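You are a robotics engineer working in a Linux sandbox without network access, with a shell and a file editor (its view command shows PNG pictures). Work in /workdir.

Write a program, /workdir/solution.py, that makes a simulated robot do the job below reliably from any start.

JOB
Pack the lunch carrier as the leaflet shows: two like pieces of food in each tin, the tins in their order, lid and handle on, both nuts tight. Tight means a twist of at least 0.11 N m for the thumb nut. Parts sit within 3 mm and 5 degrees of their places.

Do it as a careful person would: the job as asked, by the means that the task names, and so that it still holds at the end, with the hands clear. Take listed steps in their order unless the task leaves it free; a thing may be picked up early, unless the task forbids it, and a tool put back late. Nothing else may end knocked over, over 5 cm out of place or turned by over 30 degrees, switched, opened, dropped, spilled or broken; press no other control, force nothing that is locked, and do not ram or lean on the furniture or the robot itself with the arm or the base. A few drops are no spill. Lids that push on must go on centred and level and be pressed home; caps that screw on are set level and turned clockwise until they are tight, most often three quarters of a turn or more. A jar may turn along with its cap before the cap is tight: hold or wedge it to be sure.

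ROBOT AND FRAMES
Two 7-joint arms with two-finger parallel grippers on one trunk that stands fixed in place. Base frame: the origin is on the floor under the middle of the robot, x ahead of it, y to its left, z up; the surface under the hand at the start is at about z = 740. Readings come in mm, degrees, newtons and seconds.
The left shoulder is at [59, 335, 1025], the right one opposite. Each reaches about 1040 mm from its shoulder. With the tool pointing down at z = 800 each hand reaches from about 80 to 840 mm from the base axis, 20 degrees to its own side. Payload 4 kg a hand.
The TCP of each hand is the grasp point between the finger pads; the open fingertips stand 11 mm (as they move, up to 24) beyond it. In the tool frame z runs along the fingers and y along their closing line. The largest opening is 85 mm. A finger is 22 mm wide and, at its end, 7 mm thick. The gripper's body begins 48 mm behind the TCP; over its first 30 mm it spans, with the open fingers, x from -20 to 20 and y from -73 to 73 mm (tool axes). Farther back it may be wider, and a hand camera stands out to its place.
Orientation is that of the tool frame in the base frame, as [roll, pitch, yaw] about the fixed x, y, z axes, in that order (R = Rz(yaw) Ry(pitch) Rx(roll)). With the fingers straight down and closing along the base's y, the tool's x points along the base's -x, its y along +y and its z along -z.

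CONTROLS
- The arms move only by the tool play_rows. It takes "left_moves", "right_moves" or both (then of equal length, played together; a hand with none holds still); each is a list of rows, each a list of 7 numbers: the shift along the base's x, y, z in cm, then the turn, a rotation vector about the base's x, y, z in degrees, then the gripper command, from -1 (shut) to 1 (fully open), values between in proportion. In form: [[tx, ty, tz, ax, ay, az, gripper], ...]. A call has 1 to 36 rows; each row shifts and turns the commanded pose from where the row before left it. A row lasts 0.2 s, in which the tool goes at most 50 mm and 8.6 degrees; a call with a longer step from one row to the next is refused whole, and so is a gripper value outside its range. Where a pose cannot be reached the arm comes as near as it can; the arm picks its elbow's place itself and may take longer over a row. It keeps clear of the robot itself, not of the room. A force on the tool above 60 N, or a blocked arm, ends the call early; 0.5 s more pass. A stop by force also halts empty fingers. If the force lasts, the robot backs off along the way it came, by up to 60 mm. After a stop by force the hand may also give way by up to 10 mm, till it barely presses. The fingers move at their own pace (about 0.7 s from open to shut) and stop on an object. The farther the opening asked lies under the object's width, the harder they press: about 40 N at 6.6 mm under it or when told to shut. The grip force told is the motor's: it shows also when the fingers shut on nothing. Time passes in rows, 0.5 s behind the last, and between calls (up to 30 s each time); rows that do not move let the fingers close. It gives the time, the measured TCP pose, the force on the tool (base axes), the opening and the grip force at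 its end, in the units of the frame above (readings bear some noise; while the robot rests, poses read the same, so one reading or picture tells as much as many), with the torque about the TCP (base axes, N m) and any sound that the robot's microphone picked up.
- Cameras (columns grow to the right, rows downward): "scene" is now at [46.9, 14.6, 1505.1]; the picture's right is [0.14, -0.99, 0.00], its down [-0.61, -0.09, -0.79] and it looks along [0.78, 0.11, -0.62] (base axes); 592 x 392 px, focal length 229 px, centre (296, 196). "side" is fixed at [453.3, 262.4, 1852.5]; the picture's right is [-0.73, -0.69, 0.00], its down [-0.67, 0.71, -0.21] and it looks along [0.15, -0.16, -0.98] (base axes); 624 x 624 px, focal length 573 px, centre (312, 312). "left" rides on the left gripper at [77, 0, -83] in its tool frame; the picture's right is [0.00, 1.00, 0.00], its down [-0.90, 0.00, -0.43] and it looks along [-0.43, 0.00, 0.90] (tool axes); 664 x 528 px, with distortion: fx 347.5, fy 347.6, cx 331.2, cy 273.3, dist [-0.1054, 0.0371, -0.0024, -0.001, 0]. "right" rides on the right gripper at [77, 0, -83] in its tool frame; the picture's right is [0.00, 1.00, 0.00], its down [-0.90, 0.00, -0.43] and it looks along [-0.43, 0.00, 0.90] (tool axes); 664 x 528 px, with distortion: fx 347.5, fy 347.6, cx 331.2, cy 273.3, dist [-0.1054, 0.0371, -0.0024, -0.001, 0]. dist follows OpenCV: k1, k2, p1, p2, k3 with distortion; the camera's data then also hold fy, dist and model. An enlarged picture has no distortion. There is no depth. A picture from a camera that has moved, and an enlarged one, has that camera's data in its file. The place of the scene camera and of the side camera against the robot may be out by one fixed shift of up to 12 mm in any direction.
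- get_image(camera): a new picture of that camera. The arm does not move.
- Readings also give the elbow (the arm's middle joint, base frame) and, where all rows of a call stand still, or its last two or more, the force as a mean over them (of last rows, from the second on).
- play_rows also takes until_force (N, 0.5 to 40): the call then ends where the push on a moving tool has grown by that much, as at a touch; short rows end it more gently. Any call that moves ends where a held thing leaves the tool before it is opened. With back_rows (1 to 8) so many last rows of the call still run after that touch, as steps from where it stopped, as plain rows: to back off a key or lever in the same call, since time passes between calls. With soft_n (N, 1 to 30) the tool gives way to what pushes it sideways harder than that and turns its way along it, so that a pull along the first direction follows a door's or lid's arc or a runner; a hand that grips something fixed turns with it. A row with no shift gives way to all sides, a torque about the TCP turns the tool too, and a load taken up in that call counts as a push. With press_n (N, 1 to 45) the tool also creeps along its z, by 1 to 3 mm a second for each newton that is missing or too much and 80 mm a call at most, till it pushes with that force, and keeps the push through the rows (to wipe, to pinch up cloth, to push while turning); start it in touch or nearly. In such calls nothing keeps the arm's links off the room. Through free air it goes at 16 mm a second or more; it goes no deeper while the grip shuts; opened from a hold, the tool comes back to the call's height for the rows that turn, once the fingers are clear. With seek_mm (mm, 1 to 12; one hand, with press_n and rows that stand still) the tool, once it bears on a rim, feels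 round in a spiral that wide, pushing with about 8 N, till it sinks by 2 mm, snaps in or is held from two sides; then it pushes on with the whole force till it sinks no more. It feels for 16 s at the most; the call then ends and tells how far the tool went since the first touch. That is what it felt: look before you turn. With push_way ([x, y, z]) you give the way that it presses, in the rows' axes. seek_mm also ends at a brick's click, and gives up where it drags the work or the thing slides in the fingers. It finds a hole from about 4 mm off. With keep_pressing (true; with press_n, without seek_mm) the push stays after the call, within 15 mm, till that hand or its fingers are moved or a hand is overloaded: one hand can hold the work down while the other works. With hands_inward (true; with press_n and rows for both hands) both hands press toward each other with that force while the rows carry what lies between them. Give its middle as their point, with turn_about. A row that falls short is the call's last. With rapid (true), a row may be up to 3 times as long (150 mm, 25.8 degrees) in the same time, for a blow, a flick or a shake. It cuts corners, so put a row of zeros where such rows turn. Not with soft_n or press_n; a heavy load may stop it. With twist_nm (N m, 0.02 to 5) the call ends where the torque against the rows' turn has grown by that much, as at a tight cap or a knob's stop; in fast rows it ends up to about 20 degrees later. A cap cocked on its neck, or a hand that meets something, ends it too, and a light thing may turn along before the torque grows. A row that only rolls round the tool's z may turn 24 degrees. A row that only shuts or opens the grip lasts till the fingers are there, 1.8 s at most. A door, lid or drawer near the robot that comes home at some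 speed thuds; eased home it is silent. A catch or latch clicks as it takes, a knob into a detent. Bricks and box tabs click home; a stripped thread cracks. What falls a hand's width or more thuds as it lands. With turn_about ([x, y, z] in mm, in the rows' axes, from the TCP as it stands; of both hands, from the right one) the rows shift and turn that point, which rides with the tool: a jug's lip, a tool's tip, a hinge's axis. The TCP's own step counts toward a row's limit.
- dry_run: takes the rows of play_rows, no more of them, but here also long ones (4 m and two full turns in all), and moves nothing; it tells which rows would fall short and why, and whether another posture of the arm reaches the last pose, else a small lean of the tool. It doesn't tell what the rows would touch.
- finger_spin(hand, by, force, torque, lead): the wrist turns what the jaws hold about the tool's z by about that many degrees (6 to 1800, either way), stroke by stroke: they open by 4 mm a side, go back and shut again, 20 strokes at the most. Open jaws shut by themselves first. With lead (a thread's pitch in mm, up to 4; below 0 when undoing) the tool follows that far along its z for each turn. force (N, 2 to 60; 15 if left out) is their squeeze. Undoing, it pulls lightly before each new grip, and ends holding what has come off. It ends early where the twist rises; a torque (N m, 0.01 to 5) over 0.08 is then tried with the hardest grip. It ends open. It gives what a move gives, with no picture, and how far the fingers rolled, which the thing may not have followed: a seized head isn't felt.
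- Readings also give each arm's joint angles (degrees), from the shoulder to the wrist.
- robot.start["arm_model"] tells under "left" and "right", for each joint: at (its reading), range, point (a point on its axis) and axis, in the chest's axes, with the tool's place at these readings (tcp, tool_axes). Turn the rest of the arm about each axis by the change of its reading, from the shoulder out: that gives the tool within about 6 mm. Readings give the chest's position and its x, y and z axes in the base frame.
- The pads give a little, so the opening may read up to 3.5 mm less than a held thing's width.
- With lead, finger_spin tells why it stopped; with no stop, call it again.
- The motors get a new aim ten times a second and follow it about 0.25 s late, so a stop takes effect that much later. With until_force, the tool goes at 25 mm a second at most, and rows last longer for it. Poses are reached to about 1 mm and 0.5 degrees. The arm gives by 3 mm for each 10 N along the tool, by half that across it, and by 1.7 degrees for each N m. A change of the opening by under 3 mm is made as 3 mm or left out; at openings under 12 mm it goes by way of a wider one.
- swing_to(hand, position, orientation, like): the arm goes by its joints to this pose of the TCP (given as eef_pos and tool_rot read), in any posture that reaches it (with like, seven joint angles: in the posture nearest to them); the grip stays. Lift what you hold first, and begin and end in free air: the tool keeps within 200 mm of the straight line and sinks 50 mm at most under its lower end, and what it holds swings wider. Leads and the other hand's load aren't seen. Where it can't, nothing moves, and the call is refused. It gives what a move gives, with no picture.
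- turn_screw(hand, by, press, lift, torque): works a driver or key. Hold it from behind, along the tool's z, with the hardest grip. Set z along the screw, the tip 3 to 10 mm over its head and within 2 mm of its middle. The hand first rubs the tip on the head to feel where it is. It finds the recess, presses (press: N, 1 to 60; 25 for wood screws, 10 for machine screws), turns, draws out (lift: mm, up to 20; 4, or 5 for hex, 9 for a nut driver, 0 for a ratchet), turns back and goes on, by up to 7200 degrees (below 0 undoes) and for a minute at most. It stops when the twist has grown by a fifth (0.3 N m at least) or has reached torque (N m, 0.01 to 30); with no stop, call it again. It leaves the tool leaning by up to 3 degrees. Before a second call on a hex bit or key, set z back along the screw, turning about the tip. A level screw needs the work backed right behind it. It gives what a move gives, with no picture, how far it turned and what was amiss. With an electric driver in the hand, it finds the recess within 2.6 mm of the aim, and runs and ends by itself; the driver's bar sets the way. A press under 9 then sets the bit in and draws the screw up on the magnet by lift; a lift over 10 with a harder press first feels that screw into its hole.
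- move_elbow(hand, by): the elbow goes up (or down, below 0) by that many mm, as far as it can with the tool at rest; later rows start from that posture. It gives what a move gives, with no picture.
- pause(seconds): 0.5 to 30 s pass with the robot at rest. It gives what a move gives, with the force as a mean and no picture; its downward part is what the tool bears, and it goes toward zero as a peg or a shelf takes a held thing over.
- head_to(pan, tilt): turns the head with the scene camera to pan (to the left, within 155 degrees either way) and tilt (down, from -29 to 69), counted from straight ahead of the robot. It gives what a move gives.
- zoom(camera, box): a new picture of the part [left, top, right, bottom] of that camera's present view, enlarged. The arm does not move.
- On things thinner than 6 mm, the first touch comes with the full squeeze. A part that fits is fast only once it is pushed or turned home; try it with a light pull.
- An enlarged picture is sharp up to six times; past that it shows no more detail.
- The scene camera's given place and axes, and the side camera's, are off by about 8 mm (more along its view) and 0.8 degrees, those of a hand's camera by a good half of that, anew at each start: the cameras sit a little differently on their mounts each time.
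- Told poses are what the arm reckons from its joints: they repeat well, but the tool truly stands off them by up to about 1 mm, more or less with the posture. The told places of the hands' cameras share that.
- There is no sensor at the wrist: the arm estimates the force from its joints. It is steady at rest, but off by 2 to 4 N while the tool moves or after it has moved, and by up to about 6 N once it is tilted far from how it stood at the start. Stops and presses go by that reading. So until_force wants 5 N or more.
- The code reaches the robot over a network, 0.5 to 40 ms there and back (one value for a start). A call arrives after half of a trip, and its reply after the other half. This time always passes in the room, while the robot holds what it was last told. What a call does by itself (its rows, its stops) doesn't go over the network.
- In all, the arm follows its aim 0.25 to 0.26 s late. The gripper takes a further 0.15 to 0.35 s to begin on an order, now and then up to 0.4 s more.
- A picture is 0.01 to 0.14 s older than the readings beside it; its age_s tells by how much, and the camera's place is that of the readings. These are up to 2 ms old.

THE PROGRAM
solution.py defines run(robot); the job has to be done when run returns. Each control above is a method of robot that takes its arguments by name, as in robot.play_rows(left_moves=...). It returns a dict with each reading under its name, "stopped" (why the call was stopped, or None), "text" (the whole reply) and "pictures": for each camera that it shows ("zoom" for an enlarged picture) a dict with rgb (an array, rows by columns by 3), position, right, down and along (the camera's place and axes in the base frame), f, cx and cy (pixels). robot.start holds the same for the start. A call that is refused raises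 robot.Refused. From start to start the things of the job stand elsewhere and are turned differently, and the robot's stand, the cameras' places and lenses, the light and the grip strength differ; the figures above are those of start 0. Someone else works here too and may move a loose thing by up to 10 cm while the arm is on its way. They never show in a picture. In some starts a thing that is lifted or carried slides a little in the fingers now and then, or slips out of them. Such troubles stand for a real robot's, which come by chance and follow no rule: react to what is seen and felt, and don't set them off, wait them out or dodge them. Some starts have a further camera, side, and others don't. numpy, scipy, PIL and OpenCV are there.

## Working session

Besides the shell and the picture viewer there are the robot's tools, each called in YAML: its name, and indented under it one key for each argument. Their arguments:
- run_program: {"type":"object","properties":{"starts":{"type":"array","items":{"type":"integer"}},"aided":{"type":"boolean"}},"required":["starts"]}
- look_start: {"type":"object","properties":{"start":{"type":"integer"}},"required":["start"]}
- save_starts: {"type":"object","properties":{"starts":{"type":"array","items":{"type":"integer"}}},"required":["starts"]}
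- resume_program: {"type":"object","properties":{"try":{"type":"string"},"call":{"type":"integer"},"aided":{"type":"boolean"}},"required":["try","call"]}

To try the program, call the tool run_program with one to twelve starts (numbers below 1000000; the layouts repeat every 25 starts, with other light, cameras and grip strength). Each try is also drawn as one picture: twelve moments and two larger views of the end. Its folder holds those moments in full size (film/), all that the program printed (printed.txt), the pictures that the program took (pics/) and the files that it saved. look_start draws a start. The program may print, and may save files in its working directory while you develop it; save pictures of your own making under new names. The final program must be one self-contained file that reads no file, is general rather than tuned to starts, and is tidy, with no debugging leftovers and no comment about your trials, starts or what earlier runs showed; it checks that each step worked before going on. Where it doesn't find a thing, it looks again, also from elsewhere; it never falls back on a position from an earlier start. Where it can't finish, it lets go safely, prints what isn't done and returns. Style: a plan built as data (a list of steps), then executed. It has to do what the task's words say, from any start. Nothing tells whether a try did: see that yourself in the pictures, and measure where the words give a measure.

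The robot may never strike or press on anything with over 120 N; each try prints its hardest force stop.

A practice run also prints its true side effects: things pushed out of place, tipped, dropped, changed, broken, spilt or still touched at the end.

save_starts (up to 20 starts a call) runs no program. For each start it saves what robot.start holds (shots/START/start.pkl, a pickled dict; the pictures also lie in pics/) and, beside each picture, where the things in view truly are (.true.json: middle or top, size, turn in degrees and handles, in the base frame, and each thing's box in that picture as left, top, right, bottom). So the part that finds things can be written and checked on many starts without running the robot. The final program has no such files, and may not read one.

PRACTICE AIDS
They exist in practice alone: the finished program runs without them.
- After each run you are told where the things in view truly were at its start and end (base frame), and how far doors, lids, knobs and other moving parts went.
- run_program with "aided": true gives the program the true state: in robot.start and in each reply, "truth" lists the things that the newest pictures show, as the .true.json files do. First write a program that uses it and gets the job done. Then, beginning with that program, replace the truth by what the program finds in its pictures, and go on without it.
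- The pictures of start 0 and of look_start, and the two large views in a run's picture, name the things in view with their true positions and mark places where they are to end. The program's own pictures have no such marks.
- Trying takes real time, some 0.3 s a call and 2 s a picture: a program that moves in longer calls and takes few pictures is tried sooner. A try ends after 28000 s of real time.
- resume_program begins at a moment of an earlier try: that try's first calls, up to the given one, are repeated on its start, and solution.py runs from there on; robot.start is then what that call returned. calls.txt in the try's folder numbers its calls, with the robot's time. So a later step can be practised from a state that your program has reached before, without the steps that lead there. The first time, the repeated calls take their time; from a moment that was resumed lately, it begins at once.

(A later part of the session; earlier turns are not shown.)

```bash
cd /workdir; cat src/p6* 
```

```text
# ---------------------------------------------------------------------------------- planning

TIN_LEANS = grid(roll=(0, -5, 5, -10, 10, -14, 14))
FOOD_LEANS = np.array([raised(pose(turn=turn), -0.35 * norm(turn)) for turn in
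                       [(0, 0, 0), *spot(0, 5)[::2], *spot(0, 10)]])
CARRIER_PLAN = np.array([(0, 0, 63), (ROD_X, 0, 14), (-ROD_X, 0, 14)])


def leaning(tools, leans, depth):
    """Each tool pose with each lean about the point that lies `depth` beyond its TCP."""
    pivot = pose((0, 0, depth))
    return (tools[:, None] @ pivot @ leans @ inv(pivot)).reshape(-1, 4, 4)


def strain(arm, tools, gap, obstacles, rise):
    """How awkward it is to come down to each tool pose, straight over the last `rise` mm.

    It is infinite where the arm does not reach or the hand would touch something.
    """
    over = arm.overreach(raised(tools, rise))
    twist = np.abs(arm.twist(tools) - 180)
    able = (over < 0) & (twist < TWIST_SPAN)
    room = np.zeros(len(tools))
    if able.any():
        near = obstacles[norm(obstacles[:, :2] - place_of(tools)[:, :2].mean(0), axis=1) < 330]
        near = np.vstack([near, (0, 0, 0, 0)])
        room[able] = np.min([clearance(arm.within_reach(raised(tools[able], height)), gap, near)
                             for height in (0, 60, 120)], axis=0)
    backward = np.maximum(-tools[:, 2, 0], 0)
    cost = (0.1 * np.maximum(over + 30, 0) + 0.1 * np.maximum(twist - 100, 0) + 0.005 * twist
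            + 0.8 * np.maximum(12 - room, 0) + 0.2 * tilt_of(tools) + 20 * backward)
    return np.where(able & (room > 1), cost, np.inf)


def way_in(arm, bench, thing, grip):
    """The cost and tool pose of the best way to take a thing with this grip."""
    kind, but, penalty = thing.kind, [thing], 0
    tools = levelled(thing.frame) @ kind.symmetries @ grip
    if kind is TIN:
        tools = leaning(tools, TIN_LEANS, 10)
        lift = place_of(tools @ inv(grip))[:, 2] - thing.frame[2, 3]
        penalty = np.where(lift > -0.1, 0.8 * lift, np.inf)
    elif kind in FOODS and bench.floor_under(thing.frame) > TABLE + PLATTER_FLOOR:
        along_divider = spin(yaw_of(bench.carrier.frame) + np.array([90, 270]))
        tools, but = pose(place_of(thing.frame)) @ along_divider @ grip, [thing, *bench.seats]
    costs = penalty + strain(arm, tools, kind.opening, bench.obstacles(but), 45)
    return costs.min(), tools[np.argmin(costs)]


def way_down(arm, bench, thing, grip, goal):
    """The cost and tool pose of the best way to set a thing that is held so at its goal."""
    kind, but, rise = thing.kind, [thing], 40
    if kind in FOODS:
        tools = leaning(goal @ spin([90, 270]) @ grip, FOOD_LEANS, 24)
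        but = [thing, *bench.seats]
    else:
        tools = goal @ kind.symmetries @ grip
    if kind is TIN:
        rise = TABLE + ROD_TOP - goal[2, 3]
    costs = strain(arm, tools, kind.release, bench.obstacles(but), rise)
    return costs.min(), tools[np.argmin(costs)]


def choose_grasp(arms, bench, thing, goal):
    """The cost, arm, grip and tool pose that suit both taking the thing and setting it down."""
    options = []
    for arm, grip in product(arms, thing.kind.grips):
        cost, tool = way_in(arm, bench, thing, grip)
        if np.isfinite(cost):
            cost += way_down(arm, bench, thing, grip, goal)[0] + 2 * arm.is_parked
        options.append((cost, arm, grip, tool))
    return min(options, key=lambda option: option[0])


def slide_path(start, end, count):
    """Level poses from one carrier pose to another, or to each of many, the short way round."""
    share = np.linspace(0, 1, count).reshape(-1, *[1] * (end.ndim - 2))
    turn = wrap(yaw_of(end) - yaw_of(start), 180)
    places = place_of(start) + share[..., None] * (place_of(end) - place_of(start)) * (1, 1, 0)
    return pose(places) @ spin(yaw_of(start) + share * turn)


def carrier_room(frames, points):
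    """For each carrier pose, its distance from the nearest of these points in the ground plan."""
    middles = carried(frames, CARRIER_PLAN * (1, 1, 0))[..., :2]
    return np.min(cKDTree(points[:, :2]).query(middles)[0] - CARRIER_PLAN[:, 2], axis=-1)


def is_in_the_way(nuts, start, spots):
    """Whether each nut would be swept by the carrier's slide or crowded by it afterward."""
    path = slide_path(start, spots, 12)
    return np.array([(carrier_room(path, place_of(nut)[None]).min(axis=0) < 32)
                     | (carrier_room(spots, place_of(nut)[None]) < 60) for nut in nuts])


def work_spot(bench, turner, helper):
    """Where the carrier is best packed: both arms reach it, and `turner` can turn both nuts."""
    here = levelled(bench.carrier.frame)
    places = ground_plan((450, 800, -100, 480), here[2, 3], 12).reshape(-1, 3)
    across = bearing(places - turner.shoulder) + 90
    spots = np.vstack([here[None], *[pose(places) @ spin(across + more) for more in (-8, 0, 8)]])
    nuts = [thing for thing in bench.loose if thing.kind is NUT]
    fixed = bench.obstacles(but=[bench.carrier, *bench.seats, *nuts])
    path = slide_path(here, spots, 12)
    room = carrier_room(path, fixed)
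    over = np.max([turner.overreach(pointing(place_of(spots @ pose((ROD_X * side, 0, 215))), 0))
                   for side in SIDES], axis=0)
    skew = np.abs(wrap(yaw_of(spots) - bearing(place_of(spots) - turner.shoulder) - 90, 180))
    stretch = norm((place_of(spots) - helper.shoulder)[:, :2], axis=1)
    on_table = bench.is_on_table(carried(spots, spot(0, 63))).all(axis=1)
    cost = (0.03 * apart(spots, here) + 0.3 * skew + 0.3 * np.maximum(over + 25, 0)
            + 0.25 * np.maximum(stretch - 690, 0) + 0.5 * np.maximum(50 - room[-1], 0)
            + 0.7 * np.maximum(25 - room.min(axis=0), 0) + 5 * (np.arange(len(spots)) > 0)
            + 3 * is_in_the_way([nut.frame for nut in nuts], here, spots).sum(axis=0))
    able = (over < 0) & (skew < 18) & on_table & (room.min(axis=0) >= min(8, room[0, 0] - 1))
    if not able.any():
        raise Trouble("there is no free place for the carrier within reach")
    return spots[np.argmin(np.where(able, cost, np.inf))]


def free_places(bench, thing):
    """The poses at which a thing can stand on the table with room for a hand."""
    places = pose(ground_plan(WORKSPACE, TABLE, 15).reshape(-1, 3))
    room = cKDTree(bench.obstacles(but=[thing])[:, :2]).query(place_of(places)[:, :2])[0]
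    places = places[(room > max(65, thing.kind.radius + 15))
                    & bench.is_on_table(carried(places, spot(0, 15))).all(axis=1)
                    & ~is_within(bench.platter, place_of(places))]
    if not len(places):
        raise Trouble(f"there is no free place for the {thing.name}")
    return places


def place_aside(bench, nut, spot_for_carrier, turner):
    """A free place for a nut that is in the carrier's way."""
    places = free_places(bench, nut)
    over = turner.overreach(pointing(place_of(raised(places, 80)), 0))
    cost = (apart(places, nut.frame) + 3 * np.maximum(over + 20, 0)
            + 3 * np.maximum(170 - apart(places, spot_for_carrier), 0)
            + 1000 * is_in_the_way(places, bench.carrier.frame, spot_for_carrier))
    return places[np.argmin(cost)]


def slide_tools(arm, bench, tool, target):
    """The tool poses that draw the carrier toward its target, as far as the arm can go."""
    path = slide_path(bench.carrier.frame, target, 25)
    tools = path @ inv(path[0]) @ tool
    others = bench.obstacles(but=[bench.carrier, *bench.seats])
    able = ((arm.overreach(raised(tools, 45)) < 0) & (np.abs(arm.twist(tools) - 180) < TWIST_SPAN)
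            & (clearance(tools, TIN.release, others) > 5))
    return tools[:np.argmin(np.append(able, False))]


def choose_slide(arms, bench, tin, target):
    """The cost, arm, grip and tool pose for drawing the carrier along by a tin's wall."""
    options = []
    for arm, grip in product(arms, TIN.grips):
        tool = levelled(tin.frame) @ grip
        count = len(slide_tools(arm, bench, tool, target))
        cost = strain(arm, tool[None], TIN.opening, bench.obstacles(but=[tin]), 45)[0]
        cost += 1.6 * (25 - count) + 2 * arm.is_parked
        options.append((cost if count > 1 else np.inf, arm, grip, tool))
    return min(options, key=lambda option: option[0])


def overlook(arm, tool, point, height):
    """The hand turned as `tool`, at this height, with the point well in its camera's view."""
    sight, offset = tool[:3, :3] @ (-0.3, 0, 1), tool[:3, :3] @ place_of(NOMINAL_MOUNT)
    eye = point + sight * (height + offset[2] - point[2]) / sight[2]
    return arm.within_reach(pose(eye - offset - place_of(tool)) @ tool)


def vantage(arm, view, tool, needed, wanted, enough):
    """A pose level with `tool` from which a share of these points shows past what `view` covers."""
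    tools = arm.within_reach(grid(*[np.arange(-135, 136, 15)] * 2) @ tool)
    merit = -0.0012 * apart(tools, tool)
    for points, weight in ((needed, 1), (wanted, 0.5)):
        margins = np.vstack([points + shift for shift in spot(0, 8)[::4]])
        shown = view.shows(view.project(carried(view.tool @ inv(tools), margins)))
        merit += weight * np.minimum(shown.mean(axis=1), enough)
    return tools[np.argmax(merit)]
```

```bash
cd /workdir; cat src/p7* 
```

```text
# ---------------------------------------------------------------------------------- the job

PARKING = {"left": pointing((430, 480, 1020), 180), "right": pointing((450, -380, 1020), 180)}
SURVEY_STOPS = {"left": (570, 350, 130), "right": (-290, -60)}
SURVEY_STANCES = ((510, 1060, 35), (590, 1020, 20), (440, 1040, 40))  # x, z and tilt
LOOKOUTS = ((0, 70), (0, -70), (80, 0), (-80, 0))
HOVER = 7
LEAST_HOLD = 0.7
NUDGES = ((0, 0), (0, 0), (1.3, 0), (-1.3, 0), (0, 1.3), (0, -1.3))
NUT_SEAT, NUT_ON_ROD, NUT_GRIP, PITCH = 135, 141, 27.5, 1
RUN_DOWN = 360 * (NUT_ON_ROD - NUT_SEAT - 0.6) / PITCH  # the turn that leaves a nut just loose
HALF_STROKE = 40
TIGHT_TWIST = 0.2  # N m; well over the 0.11 asked for, as the arm's reading is coarse


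class Packer:
    """The robot at its bench; its steps can be begun again after any trouble."""

    def __init__(self, robot):
        link = Link(robot)
        self.arms = self.turner, self.helper = Arm(link, "left"), Arm(link, "right")
        self.bench = Bench()

    # Moving and looking

    def use(self, arm):
        """Sends the other arm out of this one's way."""
        for other in self.arms:
            if other is not arm:
                self.park(other)
        arm.is_parked = False

    def park(self, arm):
        if not arm.is_parked:
            arm.travel(PARKING[arm.side])
            arm.is_parked = True

    def reset(self, arm):
        """Parks an empty hand with its arm in an easy posture."""
        arm.move(*arm.ladder(arm.tool, TRAVEL_HEIGHT + 30))
        arm.swing(PARKING[arm.side])
        arm.is_parked = True

    def circle(self, arm, point, height, distance):
        """Views of a point from all round, with the hand at this height."""
        views = []
        tool = pointing(point, bearing(point - arm.shoulder) + 180, 15)
        for shift in spot(0, distance)[::4]:
            arm.travel(overlook(arm, tool, point + shift, height), height)
            views.append(arm.view())
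        return views

    def scan(self, arm, x, z, tilt):
        """Views of this arm's side of the table; they also calibrate its camera."""
        self.use(arm)
        snapshots = []
        arm.opening = FULL_OPENING
        for y in SURVEY_STOPS[arm.side]:
            arm.move(pointing((x, y, z), 180, tilt))
            snapshots.append(arm.snap())
            arm.set_jaws(FULL_OPENING - arm.opening)
            snapshots.append(arm.snap())
        arm.calibrate(snapshots)
        return [arm.view(snapshot) for snapshot in snapshots]

    def overview(self, stance):
        for arm in self.arms:
            self.reset(arm)
        return [view for arm in self.arms[::-1] for view in self.scan(arm, *stance)]

    def survey(self):
        """Finds everything on the table, from other stances if the first does not do."""
        for stance in SURVEY_STANCES:
            missing = self.bench.take_stock(self.overview(stance))
            if not missing:
                return
        raise Trouble(f"not seen: {', '.join(missing)}")

    def look(self, arm):
        """A view past the fingers and their load, which also tells how the load lies in them."""
        view, thing = arm.view(), arm.load
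        if thing is None:
            return view
        kind = thing.kind
        frame, quality = fit(kind.shape, [view], view.tool @ inv(arm.anchor), kind.play)
        slipped = best_of(kind.shape, [view], kind.slips(view.tool, arm.anchor), 0.7)
        slipped, merit = fit(kind.shape, [view], slipped, kind.play, FINE)
        if merit > quality + 0.03:
            frame, quality, arm.anchor = slipped, merit, inv(slipped) @ view.tool
        is_felt = arm.reading("finger_force") > LEAST_HOLD and abs(arm.gap - kind.width) < 2.8
        if not (is_felt or kind in FOODS and quality > 0.45):
            thing.frame, thing.is_lost, arm.load = levelled(frame, TABLE), True, None
            raise Trouble(f"the {thing.name} is not in the hand")
        thing.frame, arm.grip = frame, inv(frame) @ view.tool
        return view.cover(thing.hulls())

    def seek(self, arm, thing):
        """Looks for a thing round about its last place, and then over the whole table."""
        self.use(arm)
        views = []
        for x, y in LOOKOUTS:
            point = place_of(thing.frame) + (x, y, 0)
            tool = pointing(point, bearing(point - arm.shoulder) + 180, 15)
            arm.travel(overlook(arm, arm.tool if arm.load else tool, point, TRAVEL_HEIGHT + 20))
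            views.append(self.look(arm))
            if len(views) > 1 and self.bench.follow(thing, views, 220):
                return
        if arm.load or not self.bench.follow(thing, self.overview(SURVEY_STANCES[0]), 1000):
            raise Trouble(f"the {thing.name} is not to be seen")

    def find(self, arm, thing, view):
        """Measures a thing and its neighbours; tells whether it was where it was expected."""
        bench, expected = self.bench, thing.frame
        if not bench.follow(thing, [view]):
            self.seek(arm, thing)
            return False
        for other in bench.loose:
            rim = carried(other.frame, spot(other.kind.ring[1], other.kind.radius + 5))
            if (other not in (thing, arm.load) and apart(other.frame, thing.frame) < 260
                    and view.shows(view.project(rim)).all()):
                bench.follow(other, [view])
        turn = 0 if thing.kind.is_round else wrap(yaw_of(thing.frame) - yaw_of(expected))
        return apart(thing.frame, expected) < 10 and abs(turn) < 8

    # Taking

    def approach(self, thing, choose):
        """Brings a hand just over a thing; `choose` gives the cost, arm, grip and tool pose.

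        Returns the arm and the tool pose in which it is to shut.
        """
        bench = self.bench
        body = bench.carrier if thing in bench.seats else thing
        for _ in range(4):
            cost, arm, grip, tool = choose()
            if not np.isfinite(cost):
                raise Trouble(f"no hand can take the {thing.name}")
            self.use(arm)
            arm.rise()
            arm.opening = thing.kind.opening
            arm.travel(overlook(arm, tool, place_of(thing.frame), TRAVEL_HEIGHT))
            planned, far = levelled(thing.frame), arm.view()
            if not self.find(arm, body, far):
                continue
            if thing.kind.is_round:
                planned = pose(place_of(planned)) @ spin(yaw_of(tool @ inv(grip)))
                thing.frame = pose(place_of(thing.frame)) @ spin(yaw_of(planned))
            hold = inv(planned) @ tool
            arm.travel(raised(thing.frame @ hold, 45))
            near = arm.view()
            if bench.confirm(body, [near]) and bench.confirm(body, [far, near]):
                return arm, thing.frame @ hold
        raise Trouble(f"the {thing.name} does not stay in one place")

    def grasp(self, arm, thing, tool):
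        """Goes down to the tool pose, shuts the fingers and checks what lies between them."""
        kind = thing.kind
        if kind in FOODS:
            arm.move(raised(tool, 8))
            arm.feel(raised(tool, -14), force=5, step=2.5)
            lift = arm.tool[2, 3] + 3.8 - 0.06 * tilt_of(tool) - tool[2, 3]
            if not -6 < lift < 3:
                raise Trouble(f"the fingers did not find the floor by the {thing.name}")
            arm.move(raised(tool, lift))
        elif arm.feel(tool, force=7) and not arm.is_at(tool):
            raise Trouble(f"the fingers met something by the {thing.name}")
        for tighter in (0, 0.9, 1.8):
            force = arm.squeeze(max(kind.squeeze - tighter, 0))
            if force > LEAST_HOLD and abs(arm.gap - kind.width) < 2.8:
                return
            arm.set_jaws(kind.opening)
        raise Trouble(f"the fingers did not close on the {thing.name}")

    def take(self, thing, goal):
        """Picks a thing up in a way that suits its goal, and returns the arm."""
        if thing.is_lost:
            self.seek(min(self.arms, key=lambda arm: apart(pose(arm.shoulder), thing.frame)), thing)
        arm, tool = self.approach(thing, lambda: choose_grasp(self.arms, self.bench, thing, goal))
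        self.grasp(arm, thing, tool)
        grip = inv(thing.frame) @ arm.tool
        if thing.kind.is_round:
            grip = pose((0, -grip[1, 3], 0)) @ grip
        arm.load, arm.grip, arm.anchor = thing, grip, grip
        arm.move(raised(arm.tool, 25), step=9)
        return arm

    # Putting

    def let_go(self, arm):
        thing = arm.load
        thing.frame, arm.load = arm.tool @ inv(arm.grip), None
        arm.set_jaws(thing.kind.release)

    def carrying_height(self, arm):
        """The tool's height at which its load passes over everything."""
        return self.bench.top() + 18 + arm.grip[2, 3]

    def set_down(self, arm, goal):
        """Stands the load at a free place."""
        thing = arm.load
        self.look(arm)
        cost, tool = way_down(arm, self.bench, thing, arm.grip, goal)
        if not np.isfinite(cost):
            raise Trouble(f"the {thing.name} cannot be set down")
        rest = tool @ inv(arm.grip)
        arm.travel(raised(tool, 20), self.carrying_height(arm))
        self.look(arm)
        arm.feel(raised(rest @ arm.grip, 0.5 if thing.kind in FOODS else -2), force=6, step=3)
        self.let_go(arm)
        thing.frame = levelled(thing.frame, goal[2, 3])

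    def put_aside(self, arm):
        """Stands the load on the table near its arm."""
        places = free_places(self.bench, arm.load)
        self.set_down(arm, places[np.argmin(apart(places, pose(arm.shoulder + (520, 0, 0))))])

    def guide(self, kind, seat):
        """The edges of the carrier that a part of this kind has to be fitted to."""
        shape = self.bench.carrier_kind().shape

        def near_rod(eye):
            edges = shape(eye)
            return edges[norm(edges[:, :2] - seat[:2, 3], axis=1) < 14]

        return {NUT: near_rod, TIN: self.bench.rods_shape, HANDLE: self.bench.rods_shape}.get(kind, shape)

    def bring(self, arm, seat):
        """Carries the load to the carrier; returns its seated pose on that and a view of it."""
        bench, thing, carrier = self.bench, arm.load, self.bench.carrier
        view = self.look(arm)
        for _ in range(3):
            goal = carrier.frame @ seat
            cost, tool = way_down(arm, bench, thing, arm.grip, goal)
            if not np.isfinite(cost):
                raise Trouble(f"the {thing.name} cannot be brought to its place")
            rest = inv(carrier.frame) @ tool @ inv(arm.grip)
            above = raised(tool, self.carrying_height(arm) - tool[2, 3])
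            eye = place_of(inv(carrier.frame) @ above @ arm.mount)
            edges = [carried(carrier.frame, shape(eye)[:, :3])
                     for shape in (self.guide(thing.kind, seat), bench.carrier_kind().shape)]
            enough = 0.5 if thing.kind in FOODS else 1
            arm.travel(vantage(arm, view, above, *edges, enough), above[2, 3])
            view = self.look(arm)
            if self.find(arm, carrier, view):
                return rest, view
        raise Trouble("the carrier does not stay in one place")

    def aim(self, arm, rest, entry, far):
        """Holds the load just over where it enters and measures it against the carrier."""
        bench, kind, carrier = self.bench, arm.load.kind, self.bench.carrier
        hover = raised(carrier.frame @ rest @ arm.grip, entry + HOVER + 5 * (kind is NUT))
        arm.travel(hover, max(arm.tool[2, 3], hover[2, 3]))
        views = [far, self.look(arm)]
        if not bench.confirm(carrier, views):
            raise Trouble("the carrier has been moved")
        spread = (1, 1, FIXED, FIXED, FIXED, FIXED if kind is NUT else 2)
        frame, quality = settle(self.guide(kind, rest), views, carrier.frame, spread)
        if quality > 0.35:
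            bench.note(carrier, frame)

    def sound(self, arm, goal, entry):
        """Feels how low a nut hangs in the fingers, by setting its rim on the rod's tip."""
        tool = raised(goal @ arm.grip, entry) @ pose((0, 5.5, 0))
        arm.move(raised(tool, HOVER + 5))
        if not arm.feel(raised(tool, -9), force=7, step=2):
            raise Trouble("the nut did not meet the rod")
        sag = arm.tool[2, 3] + 1 - tool[2, 3]
        sight = place_of(arm.tool @ inv(arm.grip)) - place_of(arm.tool @ arm.mount)
        arm.anchor = inv(pose(-sag * sight / sight[2]) @ arm.tool @ inv(arm.grip)) @ arm.tool
        arm.move(raised(arm.tool, 4))
        self.look(arm)

    def lower(self, arm, goal, entry):
        """Feels the load down from over its entry; tells whether it has reached its goal."""
        thing, tool = arm.load, goal @ arm.grip
        if thing.kind in FOODS:
            arm.move(raised(tool, entry))
            for _ in range(2):
                if arm.tool[2, 3] > tool[2, 3] + 3:
                    arm.feel(raised(tool, 1), force=6)
            return arm.tool[2, 3] < tool[2, 3] + 10
        force = 6 if thing.kind is TIN else 9
        arm.move(raised(tool, entry + 4))
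        arm.feel(raised(tool, max(entry - 10, -3)), force=force, step=2)
        self.look(arm)
        height = thing.frame[2, 3] - goal[2, 3]
        if height < entry - 3 and tilt_of(thing.frame) < 3 and entry > 10:
            arm.feel(raised(arm.tool, -height - 2), force=force + 2, step=5)
            self.look(arm)
            height = thing.frame[2, 3] - goal[2, 3]
        return height < 2.5 and tilt_of(thing.frame) < 4

    def sits(self, thing, seat, views):
        """Whether the views show a part at its seat, or as near to it as it is to be got."""
        bench, kind = self.bench, thing.kind
        guess = levelled(thing.frame, (bench.carrier.frame @ seat)[2, 3])
        frame, quality = settle(kind.shape, views, guess, kind.standing)
        if kind not in FOODS:
            frame, quality = fit(kind.shape, views, frame, (2, 2, 2, 2, 2, kind.standing[5]))
        bench.seats[thing] = seat
        is_seen = bench.confirm(bench.carrier, views) and quality > 0.45
        error = inv(thing.frame) @ frame
        tolerance = 8 if kind in FOODS and thing.placings > 2 else 2.5
        if is_seen and norm(place_of(error)) < tolerance and tilt_of(error) < 2.5:
            return True
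        del bench.seats[thing]
        thing.frame, thing.is_lost = frame if is_seen else guess, not is_seen
        return False

    def inspect(self, arm, thing, seat):
        """Looks whether a part that has been let go sits at its seat, and notes it as packed."""
        thing.placings += 1
        arm.move(raised(arm.tool, 45))
        views, height = [arm.view()], self.bench.top() + 75
        for x, y in ((0, 0), *LOOKOUTS[:2]):
            point = place_of(thing.frame) + (0.6 * x, 0.6 * y, 0)
            arm.travel(overlook(arm, arm.tool, point, height), height)
            views.append(arm.view())
            if self.sits(thing, seat, views):
                return
        raise Trouble(f"the {thing.name} does not sit right")

    # Steps

    def pack(self, name, seat):
        """Brings a loose part of this name to its seat on the carrier."""
        bench = self.bench
        arm = next((arm for arm in self.arms if arm.load), None)
        if arm is None:
            goal = bench.carrier.frame @ seat
            thing = min((thing for thing in bench.loose if thing.name == name),
                        key=lambda thing: (not thing.is_lost, apart(thing.frame, goal)))
            arm = self.take(thing, goal)
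        thing = arm.load
        entry = {TIN: ROD_TOP - EAR_UNDERSIDE - seat[2, 3], HANDLE: ROD_TOP - seat[2, 3],
                 NUT: ROD_TOP - seat[2, 3], LID: LID_SPIGOT}.get(thing.kind, TIN_HEIGHT - TIN_FLOOR)
        for number, (x, y) in enumerate(NUDGES):
            if number < 3:
                rest, far = self.bring(arm, seat)
            self.aim(arm, rest, entry, far)
            if thing.kind is NUT and number < 3:
                self.sound(arm, bench.carrier.frame @ rest, entry)
            nudge = pose(arm.tool[:3, :3] @ (x, y, 0) * (1, 1, 0))
            if self.lower(arm, nudge @ bench.carrier.frame @ rest, entry):
                self.let_go(arm)
                self.inspect(arm, thing, seat)
                return
        self.put_aside(arm)
        raise Trouble(f"the {thing.name} does not go in")

    def draw_near(self):
        """Slides the carrier by its tin to where both hands can work on it."""
        bench, carrier = self.bench, self.bench.carrier
        target = work_spot(bench, self.turner, self.helper)
        for nut in [thing for thing in bench.loose if thing.kind is NUT]:
            holder = next((arm for arm in self.arms if arm.load is nut), None)
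            if holder or nut.is_lost or is_in_the_way([nut.frame], carrier.frame, target)[0]:
                goal = place_aside(bench, nut, target, self.turner)
                self.set_down(holder or self.take(nut, goal), goal)
        for _ in range(3):
            skew = wrap(yaw_of(target) - yaw_of(carrier.frame), 180)
            if apart(carrier.frame, target) < 12 and abs(skew) < 8:
                return
            self.slide(target)
        raise Trouble("the carrier does not come along")

    def slide(self, target):
        bench, carrier, tin = self.bench, self.bench.carrier, self.bench.packed(TIN)[-1]
        arm, tool = self.approach(tin, lambda: choose_slide(self.arms, bench, tin, target))
        self.grasp(arm, tin, tool)
        arm.feel(tool, *slide_tools(arm, bench, tool, target), force=15, step=8)
        bench.note(carrier, levelled(arm.tool @ inv(tool) @ carrier.frame, carrier.frame[2, 3]))
        arm.set_jaws(TIN.release)
        arm.travel(overlook(arm, arm.tool, place_of(carrier.frame), TRAVEL_HEIGHT))
        self.find(arm, carrier, arm.view())

    # Nuts

    def stroke(self, nut):
        """The first and last tool pose of a clockwise stroke that keeps clear of the handle."""
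        arm = self.turner
        outward = bearing(place_of(nut.frame) - place_of(self.bench.carrier.frame))
        angles = outward + np.arange(HALF_STROKE, -HALF_STROKE - 1, -2)
        tools = pointing(place_of(nut.frame) + (0, 0, NUT_GRIP), angles)
        able = (np.abs(arm.twist(tools) - 180) < TWIST_SPAN + 8) & (arm.overreach(tools) < 0)
        if able.sum() < 15:
            raise Trouble("the nut is out of reach")
        return tools[able][[0, -1]]

    def gauge(self, nut, height=0):
        """Looks from both ends of the stroke; returns how far the nut stands over its seat."""
        arm, bench, carrier = self.turner, self.bench, self.bench.carrier
        shape, views = bench.carrier_kind().shape, []
        for end in (1, 0):
            tool = raised(self.stroke(nut)[end], height)
            if not arm.is_at(tool):
                arm.move(tool, turn=20)
            views.append(arm.view())
            top, quality = fit(nut_shape, views, nut.frame, (2, 2, 1, FIXED, FIXED, FIXED))
            guess = pose((place_of(top) - place_of(nut.frame)) * (1, 1, 0)) @ carrier.frame
            turns = turned(guess, np.outer(np.arange(-30, 5), (0, 0, 1)), place_of(top))
            frame, merit = fit(shape, views, best_of(shape, views, turns, 0.8),
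                               (1, 1, 1, FIXED, FIXED, 2))
            if min(quality, merit) < 0.4:
                raise Trouble("the nut is not where it was")
            bench.seats[nut] = inv(frame) @ top
            bench.note(carrier, frame)
        return nut.frame[2, 3] - TABLE - NUT_SEAT

    def reach_for(self, nut):
        """Puts the open fingers round a nut; returns how far that stands over its seat."""
        arm, carrier = self.turner, self.bench.carrier
        self.use(arm)
        arm.rise()
        arm.opening = NUT.release
        middle = place_of(raised(carrier.frame, NUT_SEAT))
        arm.travel(overlook(arm, self.stroke(nut)[1], middle, TRAVEL_HEIGHT + 20))
        self.find(arm, carrier, arm.view())
        arm.travel(raised(self.stroke(nut)[1], 30))
        gap = self.gauge(nut, 30)
        if arm.feel(self.stroke(nut)[0], force=7):
            raise Trouble("the fingers met something by the nut")
        return gap

    def turn(self, nut, is_near, balks):
        """One stroke. `balks` counts how often in a row the twist has ended the turning."""
        arm, (first, last) = self.turner, self.stroke(nut)
        if norm(place_of(first) - place_of(arm.tool)) > 0.8:
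            arm.move(first)
        arm.set_jaws(NUT.squeeze)
        if abs(arm.gap - NUT.width) > 2.5:
            raise Trouble("the fingers did not close on the nut")
        while balks < 3 and (left := wrap(yaw_of(arm.tool) - yaw_of(last))) > 8:
            yaw = yaw_of(arm.tool)
            rows = arm.rows([raised(last, -PITCH * left / 360)], 1, 5 if is_near else 14)
            has_balked = arm.play(rows, twist_nm=TIGHT_TWIST * (1 if is_near else 2))
            progress = wrap(yaw - yaw_of(arm.tool))
            nut.wound += progress
            balks = (balks if progress < 25 else 0) + bool(has_balked)
            if not has_balked:
                break
        arm.set_jaws(NUT.release)
        return balks

    def nut_on(self, side):
        return next(nut for nut in self.bench.packed(NUT) if self.bench.seats[nut][0, 3] * side > 0)

    def run_down(self, side):
        """Turns a nut down to just over its seat."""
        nut = self.nut_on(side)
        gap, balks = self.reach_for(nut), 0
        for _ in range(40):
            if gap < 0.3 or gap < 2 and (nut.wound > RUN_DOWN or balks >= 3):
                return
            if balks >= 3:
                raise Trouble("the nut is stuck above its seat")
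            balks = self.turn(nut, gap < 1.8 or balks > 0, balks)
            gap = self.gauge(nut)
        raise Trouble("the nut does not run down")

    def tighten(self):
        """Gives the nuts a stroke each in turn, until three strokes running end at a tight one."""
        tight = 0
        for side in SIDES * 10:
            nut = self.nut_on(side)
            self.reach_for(nut)
            balks = self.turn(nut, True, 0)
            tight = tight + 1 if self.gauge(nut) < 2 and balks >= 3 else 0
            if tight == 3:
                return
        raise Trouble("the nuts do not come tight")

    # Clearing up

    def finish(self):
        for arm in self.arms:
            self.park(arm)

    def recover(self):
        """Brings the hands up and finds out what they still hold."""
        for arm in self.arms:
            if arm.load:
                arm.move(*arm.ladder(arm.tool, self.carrying_height(arm)))
                with suppress(Trouble):
                    self.look(arm)
            if not (arm.load or arm.is_parked):
                if arm.reading("finger_force") > LEAST_HOLD:
                    arm.set_jaws(min(arm.gap + 10, FULL_OPENING))
                self.reset(arm)

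    def retire(self):
        """Puts down what is held and takes the hands away."""
        self.recover()
        for arm in self.arms:
            if arm.load:
                self.put_aside(arm)
        self.finish()


@dataclass(frozen=True)
class Step:
    title: str
    action: Callable
    arguments: tuple = ()


def packing(name, x=0, y=0, z=0):
    return Step(f"pack the {name}", Packer.pack, (name, pose((x, y, z))))


def filling(food, tier):
    height = FRAME_TOP + TIN_HEIGHT * tier + TIN_FLOOR
    return [packing(food, y=29 * side, z=height) for side in SIDES]


PLAN = [
    Step("find the parts", Packer.survey),
    packing("green tin", z=FRAME_TOP),
    Step("draw the carrier near", Packer.draw_near),
    *filling("vine leaf", 0),
    packing("red tin", z=FRAME_TOP + TIN_HEIGHT),
    *filling("kibbeh", 1),
    packing("yellow tin", z=FRAME_TOP + 2 * TIN_HEIGHT),
    *filling("biscuit", 2),
    packing("lid", z=121),
    packing("handle", z=131),
    packing("nut", x=ROD_X, z=NUT_ON_ROD),
    Step("run the first nut down", Packer.run_down, (1,)),
    packing("nut", x=-ROD_X, z=NUT_ON_ROD),
    Step("run the second nut down", Packer.run_down, (-1,)),
    Step("tighten both nuts", Packer.tighten),
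    Step("take the hands away", Packer.finish),
]
ATTEMPTS = 8


def run(robot):
    packer = Packer(robot)
    for number, step in enumerate(PLAN):
        for attempt in range(ATTEMPTS):
            try:
                if attempt:
                    packer.recover()
                step.action(packer, *step.arguments)
                break
            except Trouble as trouble:
                print(f"{step.title}: {trouble}")
        else:
            with suppress(Trouble):
                packer.retire()
            print("Not done: " + "; ".join(step.title for step in PLAN[number:]))
            return
    print("The lunch carrier is packed.")
```

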